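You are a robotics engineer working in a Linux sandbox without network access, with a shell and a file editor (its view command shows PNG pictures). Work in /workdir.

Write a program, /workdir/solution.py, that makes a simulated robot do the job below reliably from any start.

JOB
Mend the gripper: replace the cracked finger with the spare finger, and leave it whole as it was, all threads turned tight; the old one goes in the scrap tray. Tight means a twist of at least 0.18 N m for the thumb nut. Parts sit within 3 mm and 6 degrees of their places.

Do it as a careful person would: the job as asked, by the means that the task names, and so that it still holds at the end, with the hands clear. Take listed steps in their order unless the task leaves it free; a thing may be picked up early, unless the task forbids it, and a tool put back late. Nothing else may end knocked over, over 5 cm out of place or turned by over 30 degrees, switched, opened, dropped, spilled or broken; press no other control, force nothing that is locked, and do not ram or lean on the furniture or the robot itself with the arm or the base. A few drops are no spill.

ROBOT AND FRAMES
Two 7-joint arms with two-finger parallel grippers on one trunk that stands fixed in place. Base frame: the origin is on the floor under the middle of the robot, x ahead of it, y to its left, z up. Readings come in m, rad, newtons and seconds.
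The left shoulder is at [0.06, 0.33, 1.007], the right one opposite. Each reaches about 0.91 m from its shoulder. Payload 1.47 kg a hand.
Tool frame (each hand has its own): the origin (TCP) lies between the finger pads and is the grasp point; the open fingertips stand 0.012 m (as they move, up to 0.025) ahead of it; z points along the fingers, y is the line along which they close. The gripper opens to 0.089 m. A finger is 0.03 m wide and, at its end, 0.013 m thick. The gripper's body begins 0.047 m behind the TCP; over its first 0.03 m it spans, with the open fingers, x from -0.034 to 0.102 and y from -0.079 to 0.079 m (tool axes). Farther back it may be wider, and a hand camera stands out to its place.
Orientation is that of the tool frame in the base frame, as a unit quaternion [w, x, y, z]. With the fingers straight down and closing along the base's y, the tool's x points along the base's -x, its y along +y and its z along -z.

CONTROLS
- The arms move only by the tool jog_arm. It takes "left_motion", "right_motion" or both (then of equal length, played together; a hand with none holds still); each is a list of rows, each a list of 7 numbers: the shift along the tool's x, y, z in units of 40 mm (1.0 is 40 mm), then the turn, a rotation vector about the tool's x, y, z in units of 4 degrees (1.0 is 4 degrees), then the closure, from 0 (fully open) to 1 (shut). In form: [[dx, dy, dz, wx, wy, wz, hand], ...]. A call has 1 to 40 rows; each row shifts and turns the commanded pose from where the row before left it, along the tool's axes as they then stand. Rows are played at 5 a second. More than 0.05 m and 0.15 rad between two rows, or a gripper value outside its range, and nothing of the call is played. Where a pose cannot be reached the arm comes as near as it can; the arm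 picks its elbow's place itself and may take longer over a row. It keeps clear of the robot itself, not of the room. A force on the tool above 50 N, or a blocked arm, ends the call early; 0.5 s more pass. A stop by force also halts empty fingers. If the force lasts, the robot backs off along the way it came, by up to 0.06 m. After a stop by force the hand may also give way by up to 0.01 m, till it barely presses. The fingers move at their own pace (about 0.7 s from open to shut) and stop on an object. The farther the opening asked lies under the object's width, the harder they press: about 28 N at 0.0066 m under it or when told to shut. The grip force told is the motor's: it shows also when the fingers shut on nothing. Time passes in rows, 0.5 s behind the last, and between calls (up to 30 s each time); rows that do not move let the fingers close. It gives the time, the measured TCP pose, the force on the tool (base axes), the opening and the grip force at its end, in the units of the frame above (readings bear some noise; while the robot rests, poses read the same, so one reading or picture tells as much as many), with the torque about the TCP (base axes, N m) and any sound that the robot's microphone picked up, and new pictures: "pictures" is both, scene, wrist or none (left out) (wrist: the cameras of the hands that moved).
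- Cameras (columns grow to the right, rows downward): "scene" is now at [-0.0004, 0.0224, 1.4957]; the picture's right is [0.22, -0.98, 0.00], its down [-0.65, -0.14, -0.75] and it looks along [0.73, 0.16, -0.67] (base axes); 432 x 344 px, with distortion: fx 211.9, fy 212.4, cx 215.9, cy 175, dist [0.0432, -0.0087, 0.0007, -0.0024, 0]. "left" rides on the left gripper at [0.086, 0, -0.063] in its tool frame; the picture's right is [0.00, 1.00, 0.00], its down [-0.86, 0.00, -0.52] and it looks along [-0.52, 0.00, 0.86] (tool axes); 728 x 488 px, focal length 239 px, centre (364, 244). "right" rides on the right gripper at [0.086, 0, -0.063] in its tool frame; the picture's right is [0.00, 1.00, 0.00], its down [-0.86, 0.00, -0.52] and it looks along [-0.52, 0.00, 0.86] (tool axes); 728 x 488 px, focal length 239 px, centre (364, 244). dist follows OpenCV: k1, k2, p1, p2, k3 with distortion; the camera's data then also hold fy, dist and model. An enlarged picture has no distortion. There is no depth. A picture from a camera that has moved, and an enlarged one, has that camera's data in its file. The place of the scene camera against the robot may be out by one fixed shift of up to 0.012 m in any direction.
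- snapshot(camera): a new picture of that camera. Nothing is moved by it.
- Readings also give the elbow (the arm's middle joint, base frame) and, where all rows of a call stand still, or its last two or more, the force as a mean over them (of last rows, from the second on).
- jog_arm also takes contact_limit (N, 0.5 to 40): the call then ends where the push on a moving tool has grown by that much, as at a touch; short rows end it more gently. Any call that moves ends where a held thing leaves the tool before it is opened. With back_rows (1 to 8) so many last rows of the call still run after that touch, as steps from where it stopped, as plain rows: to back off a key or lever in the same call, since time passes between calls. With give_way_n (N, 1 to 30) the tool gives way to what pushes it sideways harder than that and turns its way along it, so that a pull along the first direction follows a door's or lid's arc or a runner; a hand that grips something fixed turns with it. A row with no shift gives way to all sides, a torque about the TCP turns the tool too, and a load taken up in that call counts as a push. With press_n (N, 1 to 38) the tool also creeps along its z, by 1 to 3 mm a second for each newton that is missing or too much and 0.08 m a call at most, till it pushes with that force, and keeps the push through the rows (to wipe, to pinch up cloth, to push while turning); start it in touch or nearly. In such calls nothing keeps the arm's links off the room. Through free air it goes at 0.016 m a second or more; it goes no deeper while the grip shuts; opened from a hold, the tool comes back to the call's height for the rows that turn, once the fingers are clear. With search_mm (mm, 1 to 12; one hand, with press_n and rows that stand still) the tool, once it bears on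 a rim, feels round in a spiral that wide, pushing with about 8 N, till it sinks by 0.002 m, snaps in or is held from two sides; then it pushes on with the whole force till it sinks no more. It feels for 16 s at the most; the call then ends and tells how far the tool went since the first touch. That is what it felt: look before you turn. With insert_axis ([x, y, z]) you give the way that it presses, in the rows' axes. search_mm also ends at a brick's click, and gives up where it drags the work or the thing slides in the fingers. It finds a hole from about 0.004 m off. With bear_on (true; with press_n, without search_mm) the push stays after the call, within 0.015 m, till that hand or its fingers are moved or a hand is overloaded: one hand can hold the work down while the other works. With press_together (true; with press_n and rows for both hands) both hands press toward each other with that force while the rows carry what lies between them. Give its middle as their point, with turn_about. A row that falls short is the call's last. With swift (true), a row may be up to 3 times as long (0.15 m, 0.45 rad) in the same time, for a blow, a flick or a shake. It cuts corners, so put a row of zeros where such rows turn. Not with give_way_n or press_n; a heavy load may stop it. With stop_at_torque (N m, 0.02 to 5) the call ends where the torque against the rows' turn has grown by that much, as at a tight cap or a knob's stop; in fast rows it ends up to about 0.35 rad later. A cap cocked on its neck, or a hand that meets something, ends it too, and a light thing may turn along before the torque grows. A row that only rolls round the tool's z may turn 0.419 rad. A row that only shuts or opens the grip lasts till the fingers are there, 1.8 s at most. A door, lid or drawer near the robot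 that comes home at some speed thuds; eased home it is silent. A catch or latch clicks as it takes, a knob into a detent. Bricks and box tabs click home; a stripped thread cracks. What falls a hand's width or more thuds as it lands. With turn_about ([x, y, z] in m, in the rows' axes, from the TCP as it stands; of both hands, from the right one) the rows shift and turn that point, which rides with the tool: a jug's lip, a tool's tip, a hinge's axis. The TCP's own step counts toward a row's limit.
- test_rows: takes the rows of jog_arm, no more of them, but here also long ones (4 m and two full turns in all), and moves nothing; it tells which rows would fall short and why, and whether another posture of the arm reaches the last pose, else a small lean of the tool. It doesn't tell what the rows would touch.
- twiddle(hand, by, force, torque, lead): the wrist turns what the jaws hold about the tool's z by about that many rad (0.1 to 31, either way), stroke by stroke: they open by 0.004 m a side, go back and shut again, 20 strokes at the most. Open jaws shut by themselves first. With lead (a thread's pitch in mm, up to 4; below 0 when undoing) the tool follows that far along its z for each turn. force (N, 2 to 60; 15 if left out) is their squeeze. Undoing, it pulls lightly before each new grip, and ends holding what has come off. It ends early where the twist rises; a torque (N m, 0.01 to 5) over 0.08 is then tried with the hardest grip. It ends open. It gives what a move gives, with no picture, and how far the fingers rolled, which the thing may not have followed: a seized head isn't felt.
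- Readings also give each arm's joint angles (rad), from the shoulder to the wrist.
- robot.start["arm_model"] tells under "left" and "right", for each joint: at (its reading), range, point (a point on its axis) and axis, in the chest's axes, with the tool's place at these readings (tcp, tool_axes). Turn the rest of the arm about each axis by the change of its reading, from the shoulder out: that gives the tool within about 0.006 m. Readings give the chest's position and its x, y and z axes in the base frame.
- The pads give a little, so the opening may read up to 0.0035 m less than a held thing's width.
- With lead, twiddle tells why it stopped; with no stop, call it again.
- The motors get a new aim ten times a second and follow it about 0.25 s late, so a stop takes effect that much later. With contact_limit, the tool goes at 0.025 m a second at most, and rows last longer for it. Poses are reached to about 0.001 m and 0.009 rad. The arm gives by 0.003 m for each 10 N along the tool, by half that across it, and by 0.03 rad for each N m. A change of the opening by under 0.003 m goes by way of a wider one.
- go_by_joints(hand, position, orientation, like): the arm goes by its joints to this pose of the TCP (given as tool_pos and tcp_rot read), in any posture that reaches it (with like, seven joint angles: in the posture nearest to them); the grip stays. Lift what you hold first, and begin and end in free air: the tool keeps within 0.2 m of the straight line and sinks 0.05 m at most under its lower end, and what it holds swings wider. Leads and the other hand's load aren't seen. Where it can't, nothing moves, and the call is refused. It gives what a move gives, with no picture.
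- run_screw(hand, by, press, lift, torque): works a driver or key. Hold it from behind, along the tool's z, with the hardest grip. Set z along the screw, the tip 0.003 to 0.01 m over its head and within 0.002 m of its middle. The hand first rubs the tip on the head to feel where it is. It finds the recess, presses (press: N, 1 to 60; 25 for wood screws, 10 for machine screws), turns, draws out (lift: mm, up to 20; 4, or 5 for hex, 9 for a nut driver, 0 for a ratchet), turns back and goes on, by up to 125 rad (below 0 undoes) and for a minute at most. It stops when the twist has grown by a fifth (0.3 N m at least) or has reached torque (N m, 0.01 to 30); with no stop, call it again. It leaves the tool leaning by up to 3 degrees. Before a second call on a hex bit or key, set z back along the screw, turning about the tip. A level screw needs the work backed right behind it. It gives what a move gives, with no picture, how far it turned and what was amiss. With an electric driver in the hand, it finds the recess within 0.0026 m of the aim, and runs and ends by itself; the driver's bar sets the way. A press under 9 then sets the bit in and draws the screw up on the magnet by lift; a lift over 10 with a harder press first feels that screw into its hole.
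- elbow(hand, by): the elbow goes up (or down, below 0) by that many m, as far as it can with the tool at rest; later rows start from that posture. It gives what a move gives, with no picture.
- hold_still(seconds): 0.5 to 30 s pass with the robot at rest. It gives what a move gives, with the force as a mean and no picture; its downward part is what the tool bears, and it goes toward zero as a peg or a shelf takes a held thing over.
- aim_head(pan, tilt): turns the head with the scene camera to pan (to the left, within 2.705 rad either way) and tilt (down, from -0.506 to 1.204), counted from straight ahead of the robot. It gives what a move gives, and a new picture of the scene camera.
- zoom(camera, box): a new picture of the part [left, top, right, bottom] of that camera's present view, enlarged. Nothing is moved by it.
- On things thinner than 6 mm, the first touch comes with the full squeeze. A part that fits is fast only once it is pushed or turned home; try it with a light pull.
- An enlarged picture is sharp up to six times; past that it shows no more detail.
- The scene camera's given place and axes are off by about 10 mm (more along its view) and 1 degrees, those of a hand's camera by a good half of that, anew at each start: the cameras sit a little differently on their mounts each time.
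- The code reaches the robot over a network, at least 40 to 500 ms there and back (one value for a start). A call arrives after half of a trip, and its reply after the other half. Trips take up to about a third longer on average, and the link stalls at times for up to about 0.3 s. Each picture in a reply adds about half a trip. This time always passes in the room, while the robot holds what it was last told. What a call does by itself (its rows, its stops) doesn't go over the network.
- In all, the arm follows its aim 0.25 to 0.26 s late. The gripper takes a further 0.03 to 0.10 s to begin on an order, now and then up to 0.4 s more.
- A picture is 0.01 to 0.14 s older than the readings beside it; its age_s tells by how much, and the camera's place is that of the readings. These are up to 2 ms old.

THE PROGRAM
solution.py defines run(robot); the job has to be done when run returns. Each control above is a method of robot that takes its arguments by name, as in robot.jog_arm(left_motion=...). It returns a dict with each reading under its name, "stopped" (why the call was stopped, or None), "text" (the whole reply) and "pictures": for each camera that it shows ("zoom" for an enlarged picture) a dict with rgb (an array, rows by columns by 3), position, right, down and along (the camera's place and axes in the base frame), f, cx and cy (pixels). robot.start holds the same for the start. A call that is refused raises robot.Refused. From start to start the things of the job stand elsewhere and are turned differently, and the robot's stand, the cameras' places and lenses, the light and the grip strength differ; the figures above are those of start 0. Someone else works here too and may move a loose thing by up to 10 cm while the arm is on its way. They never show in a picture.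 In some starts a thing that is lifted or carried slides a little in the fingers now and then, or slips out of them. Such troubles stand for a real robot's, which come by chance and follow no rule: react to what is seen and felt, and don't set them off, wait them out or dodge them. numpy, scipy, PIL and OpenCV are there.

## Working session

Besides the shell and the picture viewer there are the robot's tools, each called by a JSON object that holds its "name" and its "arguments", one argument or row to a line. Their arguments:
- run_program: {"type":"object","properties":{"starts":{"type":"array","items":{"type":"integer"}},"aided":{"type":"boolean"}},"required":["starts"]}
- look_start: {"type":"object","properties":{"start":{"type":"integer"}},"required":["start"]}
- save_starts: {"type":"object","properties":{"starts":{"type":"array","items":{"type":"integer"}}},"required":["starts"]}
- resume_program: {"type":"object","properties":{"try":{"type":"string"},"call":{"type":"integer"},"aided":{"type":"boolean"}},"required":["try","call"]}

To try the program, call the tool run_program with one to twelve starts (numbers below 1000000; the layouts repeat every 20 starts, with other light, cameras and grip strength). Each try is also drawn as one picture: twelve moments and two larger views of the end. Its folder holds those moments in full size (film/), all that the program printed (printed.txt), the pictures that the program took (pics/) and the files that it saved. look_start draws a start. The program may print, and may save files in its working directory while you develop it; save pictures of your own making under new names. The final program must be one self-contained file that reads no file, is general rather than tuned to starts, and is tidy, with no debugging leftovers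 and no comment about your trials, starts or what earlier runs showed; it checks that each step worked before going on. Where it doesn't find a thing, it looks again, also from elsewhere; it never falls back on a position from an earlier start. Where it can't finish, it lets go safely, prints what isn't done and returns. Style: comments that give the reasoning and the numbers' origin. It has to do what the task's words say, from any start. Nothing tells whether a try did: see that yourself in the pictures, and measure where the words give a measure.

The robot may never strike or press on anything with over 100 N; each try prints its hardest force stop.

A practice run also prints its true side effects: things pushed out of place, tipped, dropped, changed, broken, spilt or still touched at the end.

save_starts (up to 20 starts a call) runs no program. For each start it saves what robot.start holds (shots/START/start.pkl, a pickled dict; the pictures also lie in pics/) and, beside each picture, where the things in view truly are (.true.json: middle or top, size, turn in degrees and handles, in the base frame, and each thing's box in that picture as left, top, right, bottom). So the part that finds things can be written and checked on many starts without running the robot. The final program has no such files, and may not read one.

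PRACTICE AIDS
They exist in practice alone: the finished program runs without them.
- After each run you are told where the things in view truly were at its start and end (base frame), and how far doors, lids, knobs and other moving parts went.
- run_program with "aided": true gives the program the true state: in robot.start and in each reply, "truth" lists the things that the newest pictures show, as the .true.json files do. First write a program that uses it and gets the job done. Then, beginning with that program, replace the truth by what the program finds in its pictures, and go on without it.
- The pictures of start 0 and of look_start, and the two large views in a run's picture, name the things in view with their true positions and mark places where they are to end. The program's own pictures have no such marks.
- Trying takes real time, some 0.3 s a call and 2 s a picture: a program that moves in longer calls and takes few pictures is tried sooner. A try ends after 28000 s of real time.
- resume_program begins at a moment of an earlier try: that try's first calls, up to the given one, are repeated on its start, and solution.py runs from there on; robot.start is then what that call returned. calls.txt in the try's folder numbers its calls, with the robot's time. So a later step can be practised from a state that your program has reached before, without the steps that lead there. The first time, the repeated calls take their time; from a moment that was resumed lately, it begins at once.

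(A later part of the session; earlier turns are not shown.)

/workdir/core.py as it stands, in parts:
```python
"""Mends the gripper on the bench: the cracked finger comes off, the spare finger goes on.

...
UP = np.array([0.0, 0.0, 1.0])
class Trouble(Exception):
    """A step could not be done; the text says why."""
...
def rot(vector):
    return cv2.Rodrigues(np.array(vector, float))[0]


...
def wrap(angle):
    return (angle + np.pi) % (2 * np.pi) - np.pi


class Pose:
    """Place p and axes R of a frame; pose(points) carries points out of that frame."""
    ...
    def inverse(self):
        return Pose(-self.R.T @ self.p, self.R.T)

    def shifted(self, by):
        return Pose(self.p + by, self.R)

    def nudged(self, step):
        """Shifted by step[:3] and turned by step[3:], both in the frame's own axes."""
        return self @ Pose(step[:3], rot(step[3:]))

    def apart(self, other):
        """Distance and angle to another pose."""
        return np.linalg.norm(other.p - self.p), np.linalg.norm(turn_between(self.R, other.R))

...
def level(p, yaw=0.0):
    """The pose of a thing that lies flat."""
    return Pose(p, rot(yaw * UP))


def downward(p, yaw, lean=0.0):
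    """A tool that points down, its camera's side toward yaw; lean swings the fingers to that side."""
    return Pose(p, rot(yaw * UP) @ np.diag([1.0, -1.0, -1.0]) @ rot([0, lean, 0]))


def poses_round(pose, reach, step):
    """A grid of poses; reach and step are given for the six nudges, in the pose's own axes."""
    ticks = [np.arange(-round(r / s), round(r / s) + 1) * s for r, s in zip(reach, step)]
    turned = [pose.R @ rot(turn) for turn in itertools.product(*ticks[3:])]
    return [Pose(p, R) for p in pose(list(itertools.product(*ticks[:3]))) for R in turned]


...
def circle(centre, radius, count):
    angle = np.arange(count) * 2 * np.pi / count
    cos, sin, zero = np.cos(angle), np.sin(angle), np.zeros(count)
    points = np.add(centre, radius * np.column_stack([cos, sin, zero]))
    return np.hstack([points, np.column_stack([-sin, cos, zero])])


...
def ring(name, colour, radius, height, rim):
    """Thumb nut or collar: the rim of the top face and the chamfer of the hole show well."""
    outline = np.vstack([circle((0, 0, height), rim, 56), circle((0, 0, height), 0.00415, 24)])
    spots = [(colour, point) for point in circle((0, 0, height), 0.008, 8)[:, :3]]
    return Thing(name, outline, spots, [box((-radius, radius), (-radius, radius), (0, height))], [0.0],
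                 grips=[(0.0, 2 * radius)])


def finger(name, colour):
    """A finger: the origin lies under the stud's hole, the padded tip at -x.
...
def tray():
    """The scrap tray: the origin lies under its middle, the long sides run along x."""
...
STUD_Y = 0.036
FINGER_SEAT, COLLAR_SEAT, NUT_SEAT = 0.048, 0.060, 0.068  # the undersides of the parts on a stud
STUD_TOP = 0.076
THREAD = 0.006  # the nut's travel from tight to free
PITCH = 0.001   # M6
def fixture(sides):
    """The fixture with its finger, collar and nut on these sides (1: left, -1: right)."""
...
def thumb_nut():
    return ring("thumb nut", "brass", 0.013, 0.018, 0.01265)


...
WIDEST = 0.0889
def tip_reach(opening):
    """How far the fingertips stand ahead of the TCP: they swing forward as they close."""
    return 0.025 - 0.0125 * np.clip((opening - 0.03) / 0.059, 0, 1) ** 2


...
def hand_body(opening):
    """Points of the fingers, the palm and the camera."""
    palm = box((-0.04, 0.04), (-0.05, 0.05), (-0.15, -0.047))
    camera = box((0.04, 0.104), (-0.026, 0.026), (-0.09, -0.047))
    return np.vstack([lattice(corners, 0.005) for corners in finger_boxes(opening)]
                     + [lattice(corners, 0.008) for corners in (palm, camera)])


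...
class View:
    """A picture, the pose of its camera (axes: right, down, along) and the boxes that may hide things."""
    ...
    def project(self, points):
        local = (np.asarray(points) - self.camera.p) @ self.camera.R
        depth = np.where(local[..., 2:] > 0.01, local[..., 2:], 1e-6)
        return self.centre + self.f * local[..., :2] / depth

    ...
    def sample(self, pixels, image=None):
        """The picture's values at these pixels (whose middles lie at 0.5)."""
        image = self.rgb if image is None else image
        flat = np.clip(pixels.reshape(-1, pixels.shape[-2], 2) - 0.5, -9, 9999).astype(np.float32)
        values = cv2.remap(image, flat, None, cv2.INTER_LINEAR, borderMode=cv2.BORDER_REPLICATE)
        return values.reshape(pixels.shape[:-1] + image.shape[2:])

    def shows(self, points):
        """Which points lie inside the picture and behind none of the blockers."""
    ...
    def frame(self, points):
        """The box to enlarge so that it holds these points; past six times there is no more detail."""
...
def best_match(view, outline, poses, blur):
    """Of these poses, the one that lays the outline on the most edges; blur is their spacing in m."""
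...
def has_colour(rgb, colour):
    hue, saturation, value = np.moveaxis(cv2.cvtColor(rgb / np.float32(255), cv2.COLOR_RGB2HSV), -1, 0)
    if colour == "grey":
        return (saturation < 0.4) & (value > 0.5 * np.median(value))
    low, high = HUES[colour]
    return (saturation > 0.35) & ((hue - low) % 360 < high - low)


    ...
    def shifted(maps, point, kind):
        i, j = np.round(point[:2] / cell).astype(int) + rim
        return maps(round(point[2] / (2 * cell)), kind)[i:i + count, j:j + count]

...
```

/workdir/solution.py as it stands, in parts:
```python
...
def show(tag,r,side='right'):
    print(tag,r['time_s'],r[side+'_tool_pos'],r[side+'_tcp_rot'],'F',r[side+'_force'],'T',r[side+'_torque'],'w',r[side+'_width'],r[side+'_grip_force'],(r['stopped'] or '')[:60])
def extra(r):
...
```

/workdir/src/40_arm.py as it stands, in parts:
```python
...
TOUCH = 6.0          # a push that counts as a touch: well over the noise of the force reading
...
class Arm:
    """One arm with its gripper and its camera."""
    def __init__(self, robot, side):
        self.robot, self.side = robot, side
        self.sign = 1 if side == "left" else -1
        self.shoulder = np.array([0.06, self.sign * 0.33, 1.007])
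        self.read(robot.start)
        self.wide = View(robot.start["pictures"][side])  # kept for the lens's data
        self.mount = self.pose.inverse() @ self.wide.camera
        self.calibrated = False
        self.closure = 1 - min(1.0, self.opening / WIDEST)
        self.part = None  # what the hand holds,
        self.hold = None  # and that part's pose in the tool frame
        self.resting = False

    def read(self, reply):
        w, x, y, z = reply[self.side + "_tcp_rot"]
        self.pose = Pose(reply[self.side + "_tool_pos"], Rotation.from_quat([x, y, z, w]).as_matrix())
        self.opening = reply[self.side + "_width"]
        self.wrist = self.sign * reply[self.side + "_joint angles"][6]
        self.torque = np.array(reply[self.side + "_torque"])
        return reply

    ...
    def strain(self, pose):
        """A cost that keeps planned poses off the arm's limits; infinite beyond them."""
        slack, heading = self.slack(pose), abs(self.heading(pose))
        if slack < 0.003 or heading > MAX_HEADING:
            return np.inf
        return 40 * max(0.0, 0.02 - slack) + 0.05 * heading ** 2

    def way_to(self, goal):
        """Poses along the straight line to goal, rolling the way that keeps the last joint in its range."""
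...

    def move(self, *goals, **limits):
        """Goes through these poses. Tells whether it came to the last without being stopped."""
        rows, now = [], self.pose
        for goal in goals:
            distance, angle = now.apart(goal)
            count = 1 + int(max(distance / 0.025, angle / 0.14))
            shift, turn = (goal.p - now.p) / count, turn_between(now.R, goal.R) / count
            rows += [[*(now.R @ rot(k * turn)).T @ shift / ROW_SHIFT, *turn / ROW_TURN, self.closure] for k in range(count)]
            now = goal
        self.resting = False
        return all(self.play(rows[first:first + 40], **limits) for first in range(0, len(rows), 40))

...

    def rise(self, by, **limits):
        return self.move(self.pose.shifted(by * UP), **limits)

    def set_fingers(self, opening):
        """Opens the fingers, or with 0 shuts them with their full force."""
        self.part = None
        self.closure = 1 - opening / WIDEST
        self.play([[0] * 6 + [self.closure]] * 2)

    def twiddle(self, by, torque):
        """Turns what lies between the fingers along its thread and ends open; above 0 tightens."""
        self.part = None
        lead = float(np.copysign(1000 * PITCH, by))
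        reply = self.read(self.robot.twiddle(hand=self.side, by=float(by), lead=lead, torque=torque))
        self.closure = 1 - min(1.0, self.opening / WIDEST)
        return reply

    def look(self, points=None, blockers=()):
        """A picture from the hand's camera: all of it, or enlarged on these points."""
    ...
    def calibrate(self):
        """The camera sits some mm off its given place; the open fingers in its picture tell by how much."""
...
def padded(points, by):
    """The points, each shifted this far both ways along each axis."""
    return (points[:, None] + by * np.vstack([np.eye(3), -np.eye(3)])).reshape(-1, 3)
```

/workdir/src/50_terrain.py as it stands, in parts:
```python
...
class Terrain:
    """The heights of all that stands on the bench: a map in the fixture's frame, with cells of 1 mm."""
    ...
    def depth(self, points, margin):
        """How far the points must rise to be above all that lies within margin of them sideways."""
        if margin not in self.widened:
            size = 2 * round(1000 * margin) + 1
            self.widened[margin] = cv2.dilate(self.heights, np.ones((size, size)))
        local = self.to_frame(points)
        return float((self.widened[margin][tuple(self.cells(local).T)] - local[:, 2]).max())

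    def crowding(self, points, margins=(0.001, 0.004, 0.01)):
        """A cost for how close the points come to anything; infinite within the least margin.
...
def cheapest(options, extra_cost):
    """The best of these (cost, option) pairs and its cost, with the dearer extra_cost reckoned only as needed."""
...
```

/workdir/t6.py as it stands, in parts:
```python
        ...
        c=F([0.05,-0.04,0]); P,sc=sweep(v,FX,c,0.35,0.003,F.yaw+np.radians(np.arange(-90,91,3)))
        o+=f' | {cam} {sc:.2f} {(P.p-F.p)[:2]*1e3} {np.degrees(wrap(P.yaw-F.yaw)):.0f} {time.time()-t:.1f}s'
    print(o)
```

```bash
cd /workdir && python3 - <<'E'
s=open('src/40_arm.py').read()
s=s.replace('''    def move(self, *goals, **limits):
        """Goes through these poses. Tells whether it came to the last without being stopped."""''','''    def move(self, *goals, step=0.025, **limits):
        """Goes through these poses, step far in each row. Tells whether nothing stopped it."""''')
s=s.replace("count = 1 + int(max(distance / 0.025, angle / 0.14))","count = 1 + int(max(distance / step, angle / 0.14))")
s=s.replace('''    def rise(self, by, **limits):
        return self.move(self.pose.shifted(by * UP), **limits)
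''','''    def feel(self, *goals):
        """Goes slowly and ends at a touch. At 2 mm a row the late stop adds less than 10 N."""
        return self.move(*goals, step=0.002, contact_limit=TOUCH)

    def lower(self, goal):
        """Feels its way over the goal and down to it."""
        return self.feel(Pose([*goal.p[:2], self.pose.p[2]], goal.R), goal)

    def is_over(self, goal, distance, angle):
        return np.linalg.norm((goal.p - self.pose.p)[:2]) < distance and self.pose.apart(goal)[1] < angle

    def raised(self, by):
        return self.pose.shifted(by * UP)
''')
s=s.replace("if slack < 0.003 or","if slack < 0.002 or")
open('src/40_arm.py','w').write(s)
E
cat > src/60_bench.py <<'E'


# ---------------------------------------------------------------- looking round the bench

BENCH_HEIGHT = 0.74  # a first guess only: the fixture, once measured, gives the true one
GOOD_FIT = 0.6       # share of an outline on edges: a true fit has about 0.9, a chance one under 0.4


class Bench:
    """Knows where the things lie, looks for them, and moves the hands among them."""

    def __init__(self, robot):
        self.robot = robot
        self.arms = [Arm(robot, "left"), Arm(robot, "right")]
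        self.fixture = fixture(sides=(-1, 1))
        self.tray = tray()
        self.nut = thumb_nut()
        self.collar = ring("collar", "grey", 0.0115, 0.008, 0.011)
        self.old = finger("cracked finger", "grey")
        self.spare = finger("spare finger", "orange")
        self.stud = None  # the pose on the bench under the cracked finger's stud

    def things(self, but=None):
        for arm in self.arms:
            if arm.part:
                arm.part.pose = arm.pose @ arm.hold
        everything = (self.fixture, self.tray, self.nut, self.collar, self.old, self.spare)
        return [thing for thing in everything if thing.pose and thing is not but]

    def terrain(self, but=None):
        return Terrain(self.fixture.pose, self.things(but))

    def blockers(self, but=None):
        return [(thing.pose, thing.boxes) for thing in self.things(but)]

    def nearest_arm(self, point):
        return min(self.arms, key=lambda arm: np.linalg.norm(point - arm.shoulder))

    def seat(self, part):
        """The part's pose on the stud; for the nut, where it rests on the thread's first turn."""
        height = {self.nut: NUT_SEAT + THREAD, self.collar: COLLAR_SEAT}.get(part, FINGER_SEAT)
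        return self.stud.shifted(height * UP)

    def on_stud(self, part):
        return np.linalg.norm((part.pose.p - self.stud.p)[:2]) < 0.003

    # -- moving

    def rest(self, arm):
        """Takes a hand out of the way: high, and a little outside its shoulder."""
        if not arm.resting:
            goal = downward(arm.shoulder + (0.32, arm.sign * 0.06, 0.04), arm.sign * 0.2)
            if self.fixture.pose:
                self.fly(arm, goal)
            else:
                arm.move(*arm.way_to(goal)[1:])
            arm.resting = True

    def fly(self, arm, goal):
        """Goes to goal, or as low over it as is safe. It keeps low, so what may slip has not far to fall."""
        terrain = self.terrain(but=arm.part)
        body = hand_body(round(arm.opening, 3))
        if arm.part:
            body = np.vstack([body, arm.hold(arm.part.body)])
        way = arm.way_to(goal)
        # 0.008 over all that is known, and over the height of the tray anywhere: someone may have moved it.
        floor = self.fixture.pose.p[2] + self.tray.height
        safe = [pose.p[2] + 0.008 + max(terrain.depth(pose(body), 0.012), floor - pose(body)[:, 2].min()) for pose in way]
        safe = ndimage.maximum_filter1d(safe, 3)
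        safe = np.minimum(np.maximum.accumulate(safe), np.maximum.accumulate(safe[::-1])[::-1])
        way = [pose.shifted(max(0.0, height - pose.p[2]) * UP) for pose, height in zip(way, safe)]
        if not arm.move(*way):
            arm.feel(arm.raised(0.02))
            raise Trouble(f"the {arm.side} arm was stopped on its way")

    def go(self, arm, goal, opening=None):
        """Flies one hand to goal, with the other out of the way and, if asked, the fingers set."""
        for other in self.arms:
            if other is not arm:
                self.rest(other)
        if opening and abs(arm.opening - opening) > 0.003:
            self.fly(arm, arm.pose)
            arm.set_fingers(opening)
        self.fly(arm, goal)

    def overlook(self, arm, point):
        """Brings the hand's camera about 0.24 over a point, leaning out if that is beyond the arm."""
        bearing, terrain = arm.bearing(point), self.terrain(but=arm.part)
        poses = [(back + lean, downward(level(point, bearing)((-back, 0, 0.17)), bearing, 0.1 + lean))
                 for back in np.arange(0, 0.4, 0.04) for lean in (back, 2 * back)]
        pose, _ = cheapest(poses, lambda pose: arm.strain(pose) + terrain.crowding(pose(hand_body(WIDEST)), (0.02,)))
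        if pose:
            self.go(arm, pose)
            if not arm.part and not arm.calibrated:
                arm.calibrate()

    # -- measuring

    def measure(self, arm, thing, guesses, doubt, spacing=0.001):
        """Fits the thing in an enlarged picture, starting from the best guess. None if it is not there."""
        points = guesses[len(guesses) // 2](thing.outline[:, :3])
        margin = np.ptp([guess.p for guess in guesses], axis=0).max() / 2 + 0.004
        view = arm.look(padded(points, margin), self.blockers(None if thing is self.fixture else thing))
        guess = best_match(view, thing.outline, guesses, spacing)
        doubt = np.multiply(doubt, [1] * 5 + [not thing.round])
        pose, share = fit_outline(view, thing.outline, guess, doubt, (1.5 * spacing, 0.0008, 0.0005))
        return pose if share > GOOD_FIT else None

    def sight(self, arm, thing, guess):
        """Measures a thing that is thought to lie within a few mm of guess. Tells whether it does."""
        turn = 0 if thing.round else 0.06
        guesses = poses_round(guess, (0.006, 0.006, 0.003, 0, 0, turn), (0.001, 0.001, 0.003, 1, 1, 0.03))
        tilt = 0 if thing is self.tray else 0.05
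        pose = self.measure(arm, thing, guesses, (0.005, 0.005, 0.002, tilt, tilt, 0.1))
        if pose:
            thing.pose = pose
        return pose is not None

    def inspect(self, arm):
        """Measures how the held part sits. Between the pads it can slide in x and z and pivot about y."""
        pose = arm.pose @ arm.hold
        pivot = Pose(arm.pose((0, 0, tip_reach(arm.opening) - 0.005)), pose.R)
        offset = pivot.inverse() @ pose
        for reach in (1, 2):
            guesses = poses_round(pivot, reach * np.array([0.005, 0, 0.005, 0, 0.25, 0]), (0.001, 1, 0.001, 1, 0.05, 1))
            found = self.measure(arm, arm.part, [guess @ offset for guess in guesses], (0.005, 0.0003, 0.005, 0.005, 0.2, 0.005))
            if found:
                arm.hold = arm.pose.inverse() @ found
                return True
        return False

    def align(self, arm):
        """Corrects the hand's place by the fixture in its picture: the reading is only good to a mm."""
        guesses = poses_round(self.fixture.pose, [0.003] * 3 + [0] * 3, [0.001] * 6)
        seen = self.measure(arm, self.fixture, guesses, [0.002] * 3 + [0.004] * 3)
        if seen:
            top = self.stud((0, 0, STUD_TOP))
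            arm.pose = arm.pose.shifted(top - seen(self.fixture.pose.inverse()(top)))

    # -- finding

    def find_fixture(self):
        """Finds the fixture from the head, then measures it with the nearer hand."""
        picture = self.robot.start["pictures"]["scene"]
        for pan in (None, 0.0, 0.7, -0.7):
            if pan is not None:
                for arm in self.arms:
                    self.rest(arm)
                picture = self.robot.aim_head(pan=pan, tilt=0.8)["pictures"]["scene"]
            if self.spot_fixture(View(picture)) and self.measure_fixture():
                return
        raise Trouble("the gripper to be mended was not found")

    def spot_fixture(self, view):
        """The head's picture gives the fixture to about 0.04; its fingers face the robot."""
        bearing = np.arctan2(view.camera.R[1, 2], view.camera.R[0, 2])
        middle = level((0, 0, BENCH_HEIGHT), bearing)((0.65, 0, 0))
        yaws = bearing + np.radians(np.arange(-75, 76, 3))
        rough, _ = sweep(view, self.fixture, middle, 0.5, 0.003, yaws)
        box = view.frame(padded(rough(self.fixture.outline[:, :3]), 0.12))
        near = View(self.robot.zoom(camera="scene", box=box)["pictures"]["zoom"])
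        pose, score = sweep(near, self.fixture, rough.p, 0.08, 0.002, yaws)
        self.fixture.pose = pose if score > 0.2 else None
        return score > 0.2

    def measure_fixture(self):
        rough = self.fixture.pose
        arm = self.nearest_arm(rough.p)
        self.overlook(arm, rough((-0.02, 0, 0)))
        guess, _ = sweep(arm.look(), self.fixture, rough.p, 0.07, 0.0015, rough.yaw + np.radians(np.arange(-12, 13, 2)))
        self.fixture.pose = guess
        guesses = poses_round(guess, (0.004, 0.004, 0.008, 0, 0, 0.03), (0.001, 0.001, 0.002, 1, 1, 0.015))
        pose = self.measure(arm, self.fixture, guesses, (0.005, 0.005, 0.005, 0.004, 0.004, 0.05))
        if pose is None:
            self.fixture.pose = None
            return False
        top = pose((0, 0, STUD_TOP))
        self.fixture.pose = level(top - STUD_TOP * UP, pose.yaw)

        # The sound finger is orange like the spare; the cracked one has faded to grey.
        view = arm.look()
        spots = np.array([point for _, point in self.spare.spots if point[0] < -0.02])
        orange = {side: has_colour(view.sample(view.project(pose(spots + (0, side * STUD_Y, FINGER_SEAT)))[None]), "orange").mean()
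                  for side in (-1, 1)}
        sound = max(orange, key=orange.get)
        if orange[sound] - orange[-sound] < 0.4:
            raise Trouble("it cannot be seen which finger is the cracked one")
        frame, self.fixture = self.fixture.pose, fixture(sides=(sound,))
        self.fixture.pose = frame
        self.stud = frame.nudged((0, -sound * STUD_Y, 0, 0, 0, 0))
        self.old.pose, self.collar.pose = self.seat(self.old), self.seat(self.collar)
        self.nut.pose = self.stud.shifted(NUT_SEAT * UP)
        return True

    def spot(self, arm, thing):
        """Looks for a loose thing all round the hand, from where that is."""
        view = arm.look(blockers=self.blockers(thing))
        centre = np.array([*arm.pose.p[:2], self.fixture.pose.p[2]])
        guess, score = sweep(view, thing, centre, 0.32, 0.0015)
        return score > 0.1 and self.sight(arm, thing, guess)

    def find(self, thing, arm):
        """Looks for a loose thing from where the hand is, from over its last place, then along the bench."""
        places = [thing.pose.p] if thing.pose else []
        places += [self.fixture.pose((-0.02, y, 0)) for y in (0, -0.2, 0.2, -0.4, 0.4)]
        if self.spot(arm, thing):
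            return
        for place in places:
            place = np.array([*place[:2], self.fixture.pose.p[2]])
            looker = arm if arm.part else self.nearest_arm(place)
            self.overlook(looker, place)
            if self.spot(looker, thing):
                return
        raise Trouble(f"the {thing.name} was not found")
E
cat > src/70_job.py <<'E'


# ---------------------------------------------------------------- the job

BENCH, TRAY, STUD = "on the bench", "in the scrap tray", "on the stud"
DETOUR = 3.0  # the cost of setting a part down on the way, to grip it anew or with the other hand
TIGHT = 0.28  # N m: half as much again as the 0.18 asked for


class Job(Bench):
    """The steps of the repair."""

    # -- planning

    def grasps(self, arm, part):
        """Ways to grip the part: (cost, (arm, tool pose, the part's width, the fingers' opening))."""
        turns = arm.bearing(part.pose.p) - part.pose.yaw + np.arange(-2, 2.1, 0.4) if part.round else (0, np.pi)
        for (rank, (x, width)), turn, lean in itertools.product(enumerate(part.grips), turns, (0, 0.2, -0.2, 0.4, -0.4)):
            # The fingertips end 0.002 over the part's underside; a leaning hand grips nearer its lower corner.
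            aside = np.clip(-0.04 * lean, -0.011, 0.011)
            height = 0.002 + (0.015 - abs(aside)) * abs(np.sin(lean))
            tool = part.pose @ downward((x, 0, height), turn, lean) @ Pose((-aside, 0, -tip_reach(width)))
            cost = arm.strain(tool.shifted(0.025 * UP)) + 0.6 * rank + 3 * abs(lean)
            if part.round and self.on_stud(part):
                cost += abs(wrap(tool.yaw - self.stud.yaw))
            cost += 0.3 * min(1.0, sum(arm.pose.apart(tool)))  # stay with the grip that the hand is over
            yield cost, (arm, tool, width, width + 0.016)
            yield cost + 0.5, (arm, tool, width, width + 0.007)

    def places(self, arm, part, hold, goal):
        """Poses in which the part may be set down, with their costs."""
        if goal == STUD:
            # Held far from its hole, a finger would pivot between the pads instead of sliding on.
            if abs(hold.inverse()((0, 0, 0.02))[0]) < 0.045:
                for turn in (0, 0.4, -0.4, np.pi) if part.round else (0,):
                    yield min(abs(turn), 0.5), self.seat(part).nudged((0, 0, 0, 0, 0, turn))
        elif goal == TRAY:
            turns = np.add.outer((0, np.pi), (0, 0.25, -0.25, 0.5, -0.5)).ravel()
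            for x, y, turn in itertools.product((0, 0.012, -0.012), (0, 0.012, -0.012, 0.024, -0.024), turns):
                middle = self.tray.pose.nudged((x, y, 0.004, 0, 0, turn))
                yield 10 * np.hypot(x, y) + 0.3 * abs(np.sin(turn)), middle @ Pose((0.0365, 0, 0))
        else:
            # Beside or before the fixture, near by, and handy for the arm that takes the part on.
            taker = self.nearest_arm(self.tray.pose.p if part is self.old else self.stud.p)
            grip = np.array([part.grips[0][0], 0, 0])
            turns = np.arange(-2, 2.1, 0.4) if part.round else np.arange(-np.pi, np.pi, np.pi / 8)
            for x, y in itertools.product(np.arange(-0.1, 0.061, 0.02), np.arange(-0.3, 0.301, 0.02)):
                point = self.fixture.pose((x, y, 0))
                cost = 3 * np.linalg.norm((point - part.pose(grip))[:2]) + 4 * max(0.0, -0.05 - x)
                for turn in turns:
                    yaw = taker.bearing(point) + turn
                    onward = taker.strain(downward(point + 0.06 * UP, yaw - turn * part.round))
                    yield cost + onward, level(point, yaw) @ Pose(-grip)

    def plan_place(self, arm, part, hold, goal, terrain):
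        """The best tool pose for setting the part down, and its cost; None if there is none."""
        hand = hand_body(round(part.grips[0][1] + 0.014, 3))
        to_tool = hold.inverse()

        def extra_cost(place):
            tool = place @ to_tool
            cost = arm.strain(tool.shifted(0.025 * UP)) + tool.tilt
            if goal != STUD and cost < np.inf:
                cost += terrain.crowding(place(part.body), (0.004, 0.008, 0.014) if goal == TRAY else (0.02, 0.03, 0.045))
            return cost + terrain.crowding(tool(hand[hand[:, 2] < 0.015] if goal == STUD else hand)) if cost < np.inf else cost

        place, cost = cheapest(self.places(arm, part, hold, goal), extra_cost)
        return place and place @ to_tool, cost

    def plan_grasp(self, part, goal):
        """The grip and the arm that best serve to take the part to its goal."""
        terrain = self.terrain(but=part)

        def extra_cost(grasp):
            arm, tool, _, opening = grasp
            cost = terrain.crowding(tool(hand_body(round(opening, 3))))
            if goal != BENCH and cost < np.inf:
                cost += min(DETOUR, self.plan_place(arm, part, self.held_as(part, tool), goal, terrain)[1])
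            return cost

        arms = [self.nearest_arm(self.stud.p)] if part.round and self.on_stud(part) else self.arms
        grasp, _ = cheapest([option for arm in arms for option in self.grasps(arm, part)], extra_cost)
        if grasp is None:
            raise Trouble(f"the {part.name} lies where no hand can grip it")
        return grasp

    @staticmethod
    def held_as(part, tool):
        """The part's pose in the tool frame once the pads have centred it and squared it up."""
        hold = tool.inverse() @ part.pose
        across = np.array([0, -1.0 if part.round else np.sign(hold.R[1, 1]), 0])
        axis = hold.R[:, 2] * (1, 0, 1) / np.hypot(*hold.R[::2, 2])
        return Pose(hold.p * (1, 0, 1), np.column_stack([np.cross(across, axis), across, axis]))

    # -- picking and placing

    def pick(self, part, goal):
        """Grips the part and lifts it clear. Returns the arm that holds it, or None."""
        arm, tool, width, opening = self.plan_grasp(part, goal)
        for _ in range(6):
            if not arm.calibrated:
                self.overlook(arm, tool.p * (1, 1, 0) + self.stud.p * UP)
            self.go(arm, tool.shifted(0.015 * UP), opening)
            if self.on_stud(part):
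                self.align(arm)
            if not self.sight(arm, part, part.pose):
                self.find(part, arm)
            looker, before = arm, opening
            arm, tool, width, opening = self.plan_grasp(part, goal)
            if arm is looker and opening == before and arm.is_over(tool, 0.005, 0.1):
                break
        else:
            return None

        start = arm.pose
        if not arm.lower(tool):
            if arm.pose.p[2] - tool.p[2] > 0.004:  # it came down on something
                arm.move(arm.raised(start.p[2] - arm.pose.p[2]))
                return None
            arm.move(arm.raised(0.0015))
            tool = arm.pose
        arm.set_fingers(0)
        if abs(arm.opening - width + 0.001) < 0.004:
            arm.part, arm.hold = part, self.held_as(part, tool)
            if self.lift(arm):
                return arm
            arm.feel(tool)
        arm.set_fingers(opening)
        self.fly(arm, arm.pose)
        return None

    def lift(self, arm):
        """Draws the held part off its stud, or out from under the fixture's fingers. Tells whether it came."""
        part, terrain = arm.part, self.terrain(but=arm.part)
        body = (arm.pose @ arm.hold)(part.body)
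        if self.on_stud(part):
            return arm.feel(arm.raised(self.stud.p[2] + STUD_TOP + 0.004 - body[:, 2].min()))
        if terrain.depth(body, 0.004) > 0.035:
            both = np.vstack([body, arm.pose(hand_body(round(arm.opening, 3)))]) + 0.003 * UP
            shifts = [(far, self.stud.R @ rot(turn * UP) @ (far, 0, 0))
                      for far in (0.01, 0.02, 0.03, 0.045) for turn in np.arange(8) * np.pi / 4]
            shift, _ = cheapest(shifts, lambda shift: terrain.crowding(both + shift, (0.006,)))
            if shift is not None:
                arm.feel(arm.raised(0.003), arm.raised(0.003).shifted(shift))
        return arm.feel(arm.raised(0.012))

    def place(self, arm, goal):
        """Sets the held part down at its goal or, if this grip does not allow that, on the bench."""
        part = arm.part
        for attempt in range(8):
            if not self.inspect(arm) and goal == STUD:
                goal = BENCH
            tool, cost = self.plan_place(arm, part, arm.hold, goal, self.terrain(but=part))
            if goal != BENCH and cost > DETOUR:
                goal = BENCH
                tool, cost = self.plan_place(arm, part, arm.hold, goal, self.terrain(but=part))
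            if tool is None:
                raise Trouble(f"there is no room to set the {part.name} down")
            # The chamfers take up about 2 mm; the arm itself is good to 1 mm.
            if attempt and arm.is_over(tool, *((0.0012, 0.025) if goal == STUD else (0.01, 0.15))):
                arm.lower(tool.shifted(-0.002 * UP))
                if goal == STUD:
                    self.align(arm)
                    self.inspect(arm)
                if (arm.pose @ arm.hold).p[2] - (tool @ self.hold_before).p[2] < 0.003:
                    break
                self.lift(arm)
                continue
            self.go(arm, tool)
            if goal == STUD:
                self.align(arm)
            elif not self.sight(arm, self.tray, self.tray.pose) and goal == TRAY:
                self.find(self.tray, arm)
        else:
            raise Trouble(f"the {part.name} could not be set down {goal}")
        part.pose = arm.pose @ arm.hold
        arm.set_fingers(arm.opening + 0.014)
        self.fly(arm, arm.pose)
        if goal == STUD:
            self.align(arm)
        if not self.sight(arm, part, part.pose):
            self.find(part, arm)

    def lies(self, part, goal):
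        """Whether the part, as last seen, is at its goal."""
        if goal == BENCH:
            return part.pose.p[2] - self.stud.p[2] < 0.02
        if goal == TRAY:
            return np.all(np.abs(self.tray.pose.inverse()(part.pose(part.body))) < (0.073, 0.053, 0.024))
        # Until it is clamped, a finger tips forward by 5 degrees and its hole stands 0.003 high.
        offset = self.seat(part).inverse() @ part.pose
        return (self.on_stud(part) and offset.p[2] < 0.0045 and offset.tilt < 0.14
                and (part.round or abs(offset.yaw) < 0.06))

    def bring(self, part, goal):
        """Takes the part to its goal, fetching it anew as often as it is moved or slips."""
        for _ in range(8):
            try:
                if part is self.nut and self.on_stud(part):
                    self.unscrew()
                arm = next((arm for arm in self.arms if arm.part), None) or self.pick(part, goal)
                if arm:
                    self.place(arm, goal)
            except Slipped:
                print(f"The {part.name} slipped out; looking for it.")
                self.recover(part)
            if self.lies(part, goal):
                return
        raise Trouble(f"the {part.name} could not be put {goal}")

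    def recover(self, part):
        arm = next(arm for arm in self.arms if not arm.resting)
        self.fly(arm, arm.pose)
        arm.set_fingers(0.06)
        if not (self.on_stud(part) and self.sight(arm, part, self.seat(part))):
            self.find(part, arm)

    # -- the thread

    def nut_rise(self):
        """Brings the hand over the nut and measures how far that stands over its tight place."""
        arm = self.nearest_arm(self.stud.p)
        self.go(arm, downward(self.nut.pose((0, 0, 0.045)), self.stud.yaw), 0.042)
        self.align(arm)
        guesses = [self.stud.shifted(height * UP) for height in NUT_SEAT + np.arange(-0.001, 0.01, 0.0005)]
        pose = self.measure(arm, self.nut, guesses, (0.0002, 0.0002, 0.003, 0.01, 0.01, 0))
        if pose is None:
            raise Trouble("the thumb nut is not seen on its stud")
        self.nut.pose = self.stud.shifted((pose((0, 0, self.nut.height))[2] - self.nut.height - self.stud.p[2]) * UP)
        return self.nut.pose.p[2] - self.stud.p[2] - NUT_SEAT

    def twist(self, by, torque):
        """Turns the nut, gripped over its whole height so that it cannot work out of the fingers."""
        arm = self.nearest_arm(self.stud.p)
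        tool = downward(self.nut.pose((0, 0, tip_reach(0.026))), self.stud.yaw)
        arm.lower(tool)
        hold = self.held_as(self.nut, tool)
        reply = arm.twiddle(by, torque)
        if arm.opening < 0.029:  # it holds the nut, which has come off
            arm.part, arm.hold, arm.closure = self.nut, hold, 1.0
        return reply

    def unscrew(self):
        """Undoes the nut to the thread's end and two thirds of a turn on, two turns at a time."""
        for _ in range(8):
            left = 2 * np.pi * max(0.0, THREAD - self.nut_rise()) / PITCH + 4
            self.twist(-min(left, 15), 0.5)
            if left <= 15 or any(arm.part for arm in self.arms):
                self.nut.pose = self.seat(self.nut)
                return
        raise Trouble("the thumb nut does not come undone")

    def tighten(self):
        """Runs the nut down until it stops at its tight height and bears the twist."""
        stopped = False
        for _ in range(10):
            rise = self.nut_rise()
            if stopped and rise < 0.0006 and self.bears_twist():
                return
            stopped = self.twist(min(15, 2 * np.pi * max(0.0, rise) / PITCH + 6), TIGHT)["stopped"]
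        raise Trouble("the thumb nut could not be turned tight")

    def bears_twist(self):
        arm = self.nearest_arm(self.stud.p)
        arm.lower(downward(self.nut.pose((0, 0, tip_reach(0.026))), self.stud.yaw))
        before = arm.torque[2]
        arm.set_fingers(0)
        arm.move(*[arm.pose.nudged((0, 0, 0, 0, 0, turn)) for turn in np.arange(1, 11) * 0.03], stop_at_torque=TIGHT)
        twist = abs(arm.torque[2] - before)
        arm.set_fingers(0.042)
        return twist > 0.2

    # -- all of it

    def survey(self):
        self.find_fixture()
        for thing in (self.tray, self.spare):
            self.find(thing, next(arm for arm in self.arms if not arm.resting))

    def steps(self):
        return [("find the gripper, the scrap tray and the spare finger", self.survey),
                ("take the thumb nut off", lambda: self.bring(self.nut, BENCH)),
                ("take the collar off", lambda: self.bring(self.collar, BENCH)),
                ("put the cracked finger in the scrap tray", lambda: self.bring(self.old, TRAY)),
                ("fit the spare finger", lambda: self.bring(self.spare, STUD)),
                ("put the collar on", lambda: self.bring(self.collar, STUD)),
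                ("put the thumb nut on", lambda: self.bring(self.nut, STUD)),
                ("turn the thumb nut tight", self.tighten)]

    def stand_back(self):
        """Sets down what a hand still holds and takes both hands clear."""
        for arm in self.arms:
            try:
                if arm.part:
                    self.place(arm, BENCH)
                self.rest(arm)
            except (Trouble, Slipped, self.robot.Refused) as why:
                print(f"The {arm.side} hand could not stand back: {why}")


def run(robot):
    job = Job(robot)
    for arm in job.arms:
        arm.calibrate()
    steps = job.steps()
    try:
        while steps:
            steps[0][1]()
            steps.pop(0)
        print("The gripper is mended.")
    except (Trouble, robot.Refused) as why:
        print(f"Stopped, as {why}. Not done: {'; '.join(name for name, _ in steps)}.")
    job.stand_back()
E
python3 - <<'E'
s=open('/workdir/src/70_job.py').read()
s=s.replace('''                arm.lower(tool.shifted(-0.002 * UP))
                if goal == STUD:''','''                height = (tool @ arm.hold).p[2]
                arm.lower(tool.shifted(-0.002 * UP))
                if goal == STUD:''').replace("- (tool @ self.hold_before).p[2] < 0.003:","- height < 0.004:")
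open('/workdir/src/70_job.py','w').write(s)
E
cat > devtail.py <<'E'


# ======== development logging
import time as _time, traceback as _tb
np.set_printoptions(precision=1, suppress=True, linewidth=220)
_LOG = []; _N = [0]; _T = [0.0]; _J = [None]; _PIC = [None]; _TRUTH = [None]
def _log(*a):
    with open('log.txt', 'a') as f: f.write(f'[{_N[0]:3d} {_T[0]:6.1f}] ' + ' '.join(str(x) for x in a) + '\n')
def _P(p):
    if p is None: return 'None'
    j = _J[0]
    if j and j.stud: p = j.stud.inverse() @ p
    return f'{p.p*1e3} y{np.degrees(p.yaw):.1f} t{np.degrees(p.tilt):.1f}'
class _Robot:
    def __init__(s, r): s._r = r; s.start = r.start; s.Refused = r.Refused
    def __getattr__(s, name):
        def call(**kw):
            r = getattr(s._r, name)(**kw); _N[0] += 1; _T[0] = r.get('time_s', _T[0])
            if r.get('truth'): _TRUTH[0] = r['truth']
            if name in ('jog_arm', 'twiddle'):
                side = kw.get('hand') or ('left' if 'left_motion' in kw else 'right')
                w, x, y, z = r[side + '_tcp_rot']; P = Pose(r[side + '_tool_pos'], Rotation.from_quat([x, y, z, w]).as_matrix())
                o = {k: (len(v) if 'motion' in k else v) for k, v in kw.items() if k not in ('pictures', 'hand')}
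                ex = [l for l in r['text'].split('\n') if not l.startswith(('left_', 'right_', 'chest', 'head', 'time', 'stopped'))]
                _log(' ', name[:3], side[0], *[f'{k[:2]}={v:.3g}' for k, v in o.items()], _P(P), 'F', np.array(r[side + '_force']), 'Tz', r[side + '_torque'][2],
                     'w', round(r[side + '_width'] * 1e3, 1), r[side + '_grip_force'], 'j3', round(r[side + '_joint angles'][2], 1), 'j7', round(r[side + '_joint angles'][6], 1), r['stopped'] or '', *ex)
            return r
        return call
def _wrap(cls, name, show=None):
    f = getattr(cls, name)
    def g(s, *a, **k):
        nm = [getattr(x, 'name', getattr(x, 'side', x if isinstance(x, (str, float)) else '')) for x in a]
        if show is None: _log('>', name, *nm)
        r = f(s, *a, **k)
        if show: _log('=', name, *nm, show(s, a, r))
        return r
    setattr(cls, name, g)
for _n in ('pick', 'place', 'bring', 'find', 'recover', 'unscrew', 'tighten'): _wrap(Job, _n)
_wrap(Job, 'nut_rise', lambda s, a, r: round(r * 1e3, 2))
_wrap(Job, 'bears_twist', lambda s, a, r: r)
_wrap(Job, 'plan_grasp', lambda s, a, r: f'{r[0].side} {_P(r[1])} open {r[3]:.3f}')
_wrap(Job, 'inspect', lambda s, a, r: f'{r} {a[0].hold.p*1e3} pitch {np.degrees(np.arctan2(a[0].hold.R[0,2],-a[0].hold.R[2,2])):.1f}')
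_wrap(Arm, 'calibrate', lambda s, a, r: f'{s.side} {s.calibrated} {s.mount.p*1e3}')
_fit = fit_outline; _SH = [0]
def fit_outline(view, outline, pose, *a):
    p, sh = _fit(view, outline, pose, *a); _SH[0] = sh
    im = view.rgb.astype(np.uint8)[..., ::-1].copy(); pts = p(outline[:, :3])
    for q, ok in zip(view.project(pts), view.shows(pts)):
        if abs(q).max() < 5000: cv2.circle(im, (int(q[0] * 4 - 2), int(q[1] * 4 - 2)), 5, (0, 255, 0) if ok else (255, 0, 255), -1, shift=2)
    cv2.putText(im, f'{sh:.2f}', (660, 20), 0, 0.6, (0, 0, 255), 2)
    cv2.imwrite(f'fit{_N[0]:03d}.jpg', im, [1, 80])
    return p, sh
_wrap(Bench, 'measure', lambda s, a, r: f'{_SH[0]:.2f} {_P(r)}')
_sweep = sweep
def sweep(view, thing, *a):
    t = _time.process_time(); p, sc = _sweep(view, thing, *a); _log('= sweep', thing.name, f'{sc:.2f}', _P(p), f'{_time.process_time()-t:.1f}s'); return p, sc
_init = Job.__init__
def _i(s, r): _init(s, r); _J[0] = s
Job.__init__ = _i
_run = run
def run(robot):
    try: _run(_Robot(robot))
    except Exception: _log(_tb.format_exc()); print(_tb.format_exc()[-600:])
    if _J[0].stud: _log('stud', _J[0].stud.p * 1e3, np.degrees(_J[0].stud.yaw))
E
cat > build.sh <<'E'
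#!/bin/sh
cd /workdir; cat src/*.py > core.py
if [ "$1" = final ]; then cp core.py solution.py; else cat core.py devtail.py > solution.py; fi
python3 -c "import solution" && wc -l core.py
E
chmod +x build.sh; ./build.sh
```

```text
1197 core.py
```

{"name": "run_program", "arguments": {
  "starts": [0]
}}

```text
start 0: the program ran to its end; ended at 373 s after 109 calls; force stops 0; side effects: none; picture: runs/011_start0/film.png
truly, at the start (base frame, m): orange finger middle [0.62, 0.136, 0.794], turned -90.0 degrees; spare finger middle [0.541, -0.102, 0.746], turned -169.0 degrees; clamp collar middle [0.657, 0.064, 0.804], turned -90.0 degrees; thumb nut middle [0.657, 0.136, 0.817], turned -90.0 degrees; thumb nut middle [0.657, 0.064, 0.817], turned -90.0 degrees; cracked finger middle [0.62, 0.064, 0.794], turned -90.0 degrees; scrap tray top [0.66, 0.34, 0.744], turned 90.0 degrees; scrap tray middle [0.66, 0.34, 0.754], turned -90.0 degrees
truly, at the end (base frame, m): orange finger middle [0.62, 0.136, 0.794], turned -90.0 degrees; clamp collar middle [0.657, 0.136, 0.804], turned -90.0 degrees; spare finger middle [0.541, -0.102, 0.746], turned -169.0 degrees; clamp collar middle [0.599, -0.001, 0.744], turned -167.0 degrees; thumb nut middle [0.657, 0.136, 0.817], turned -90.0 degrees; thumb nut middle [0.64, -0.063, 0.749], turned 91.0 degrees; cracked finger middle [0.552, 0.219, 0.746], turned -103.0 degrees; scrap tray top [0.66, 0.34, 0.744], turned 90.0 degrees; scrap tray middle [0.66, 0.34, 0.754], turned -90.0 degrees
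Stopped, as the cracked finger could not be set down in the scrap tray. Not done: put the cracked finger in the scrap tray; fit the spare finger; put the collar on; put the thumb nut on; turn the thumb nut tight.
```

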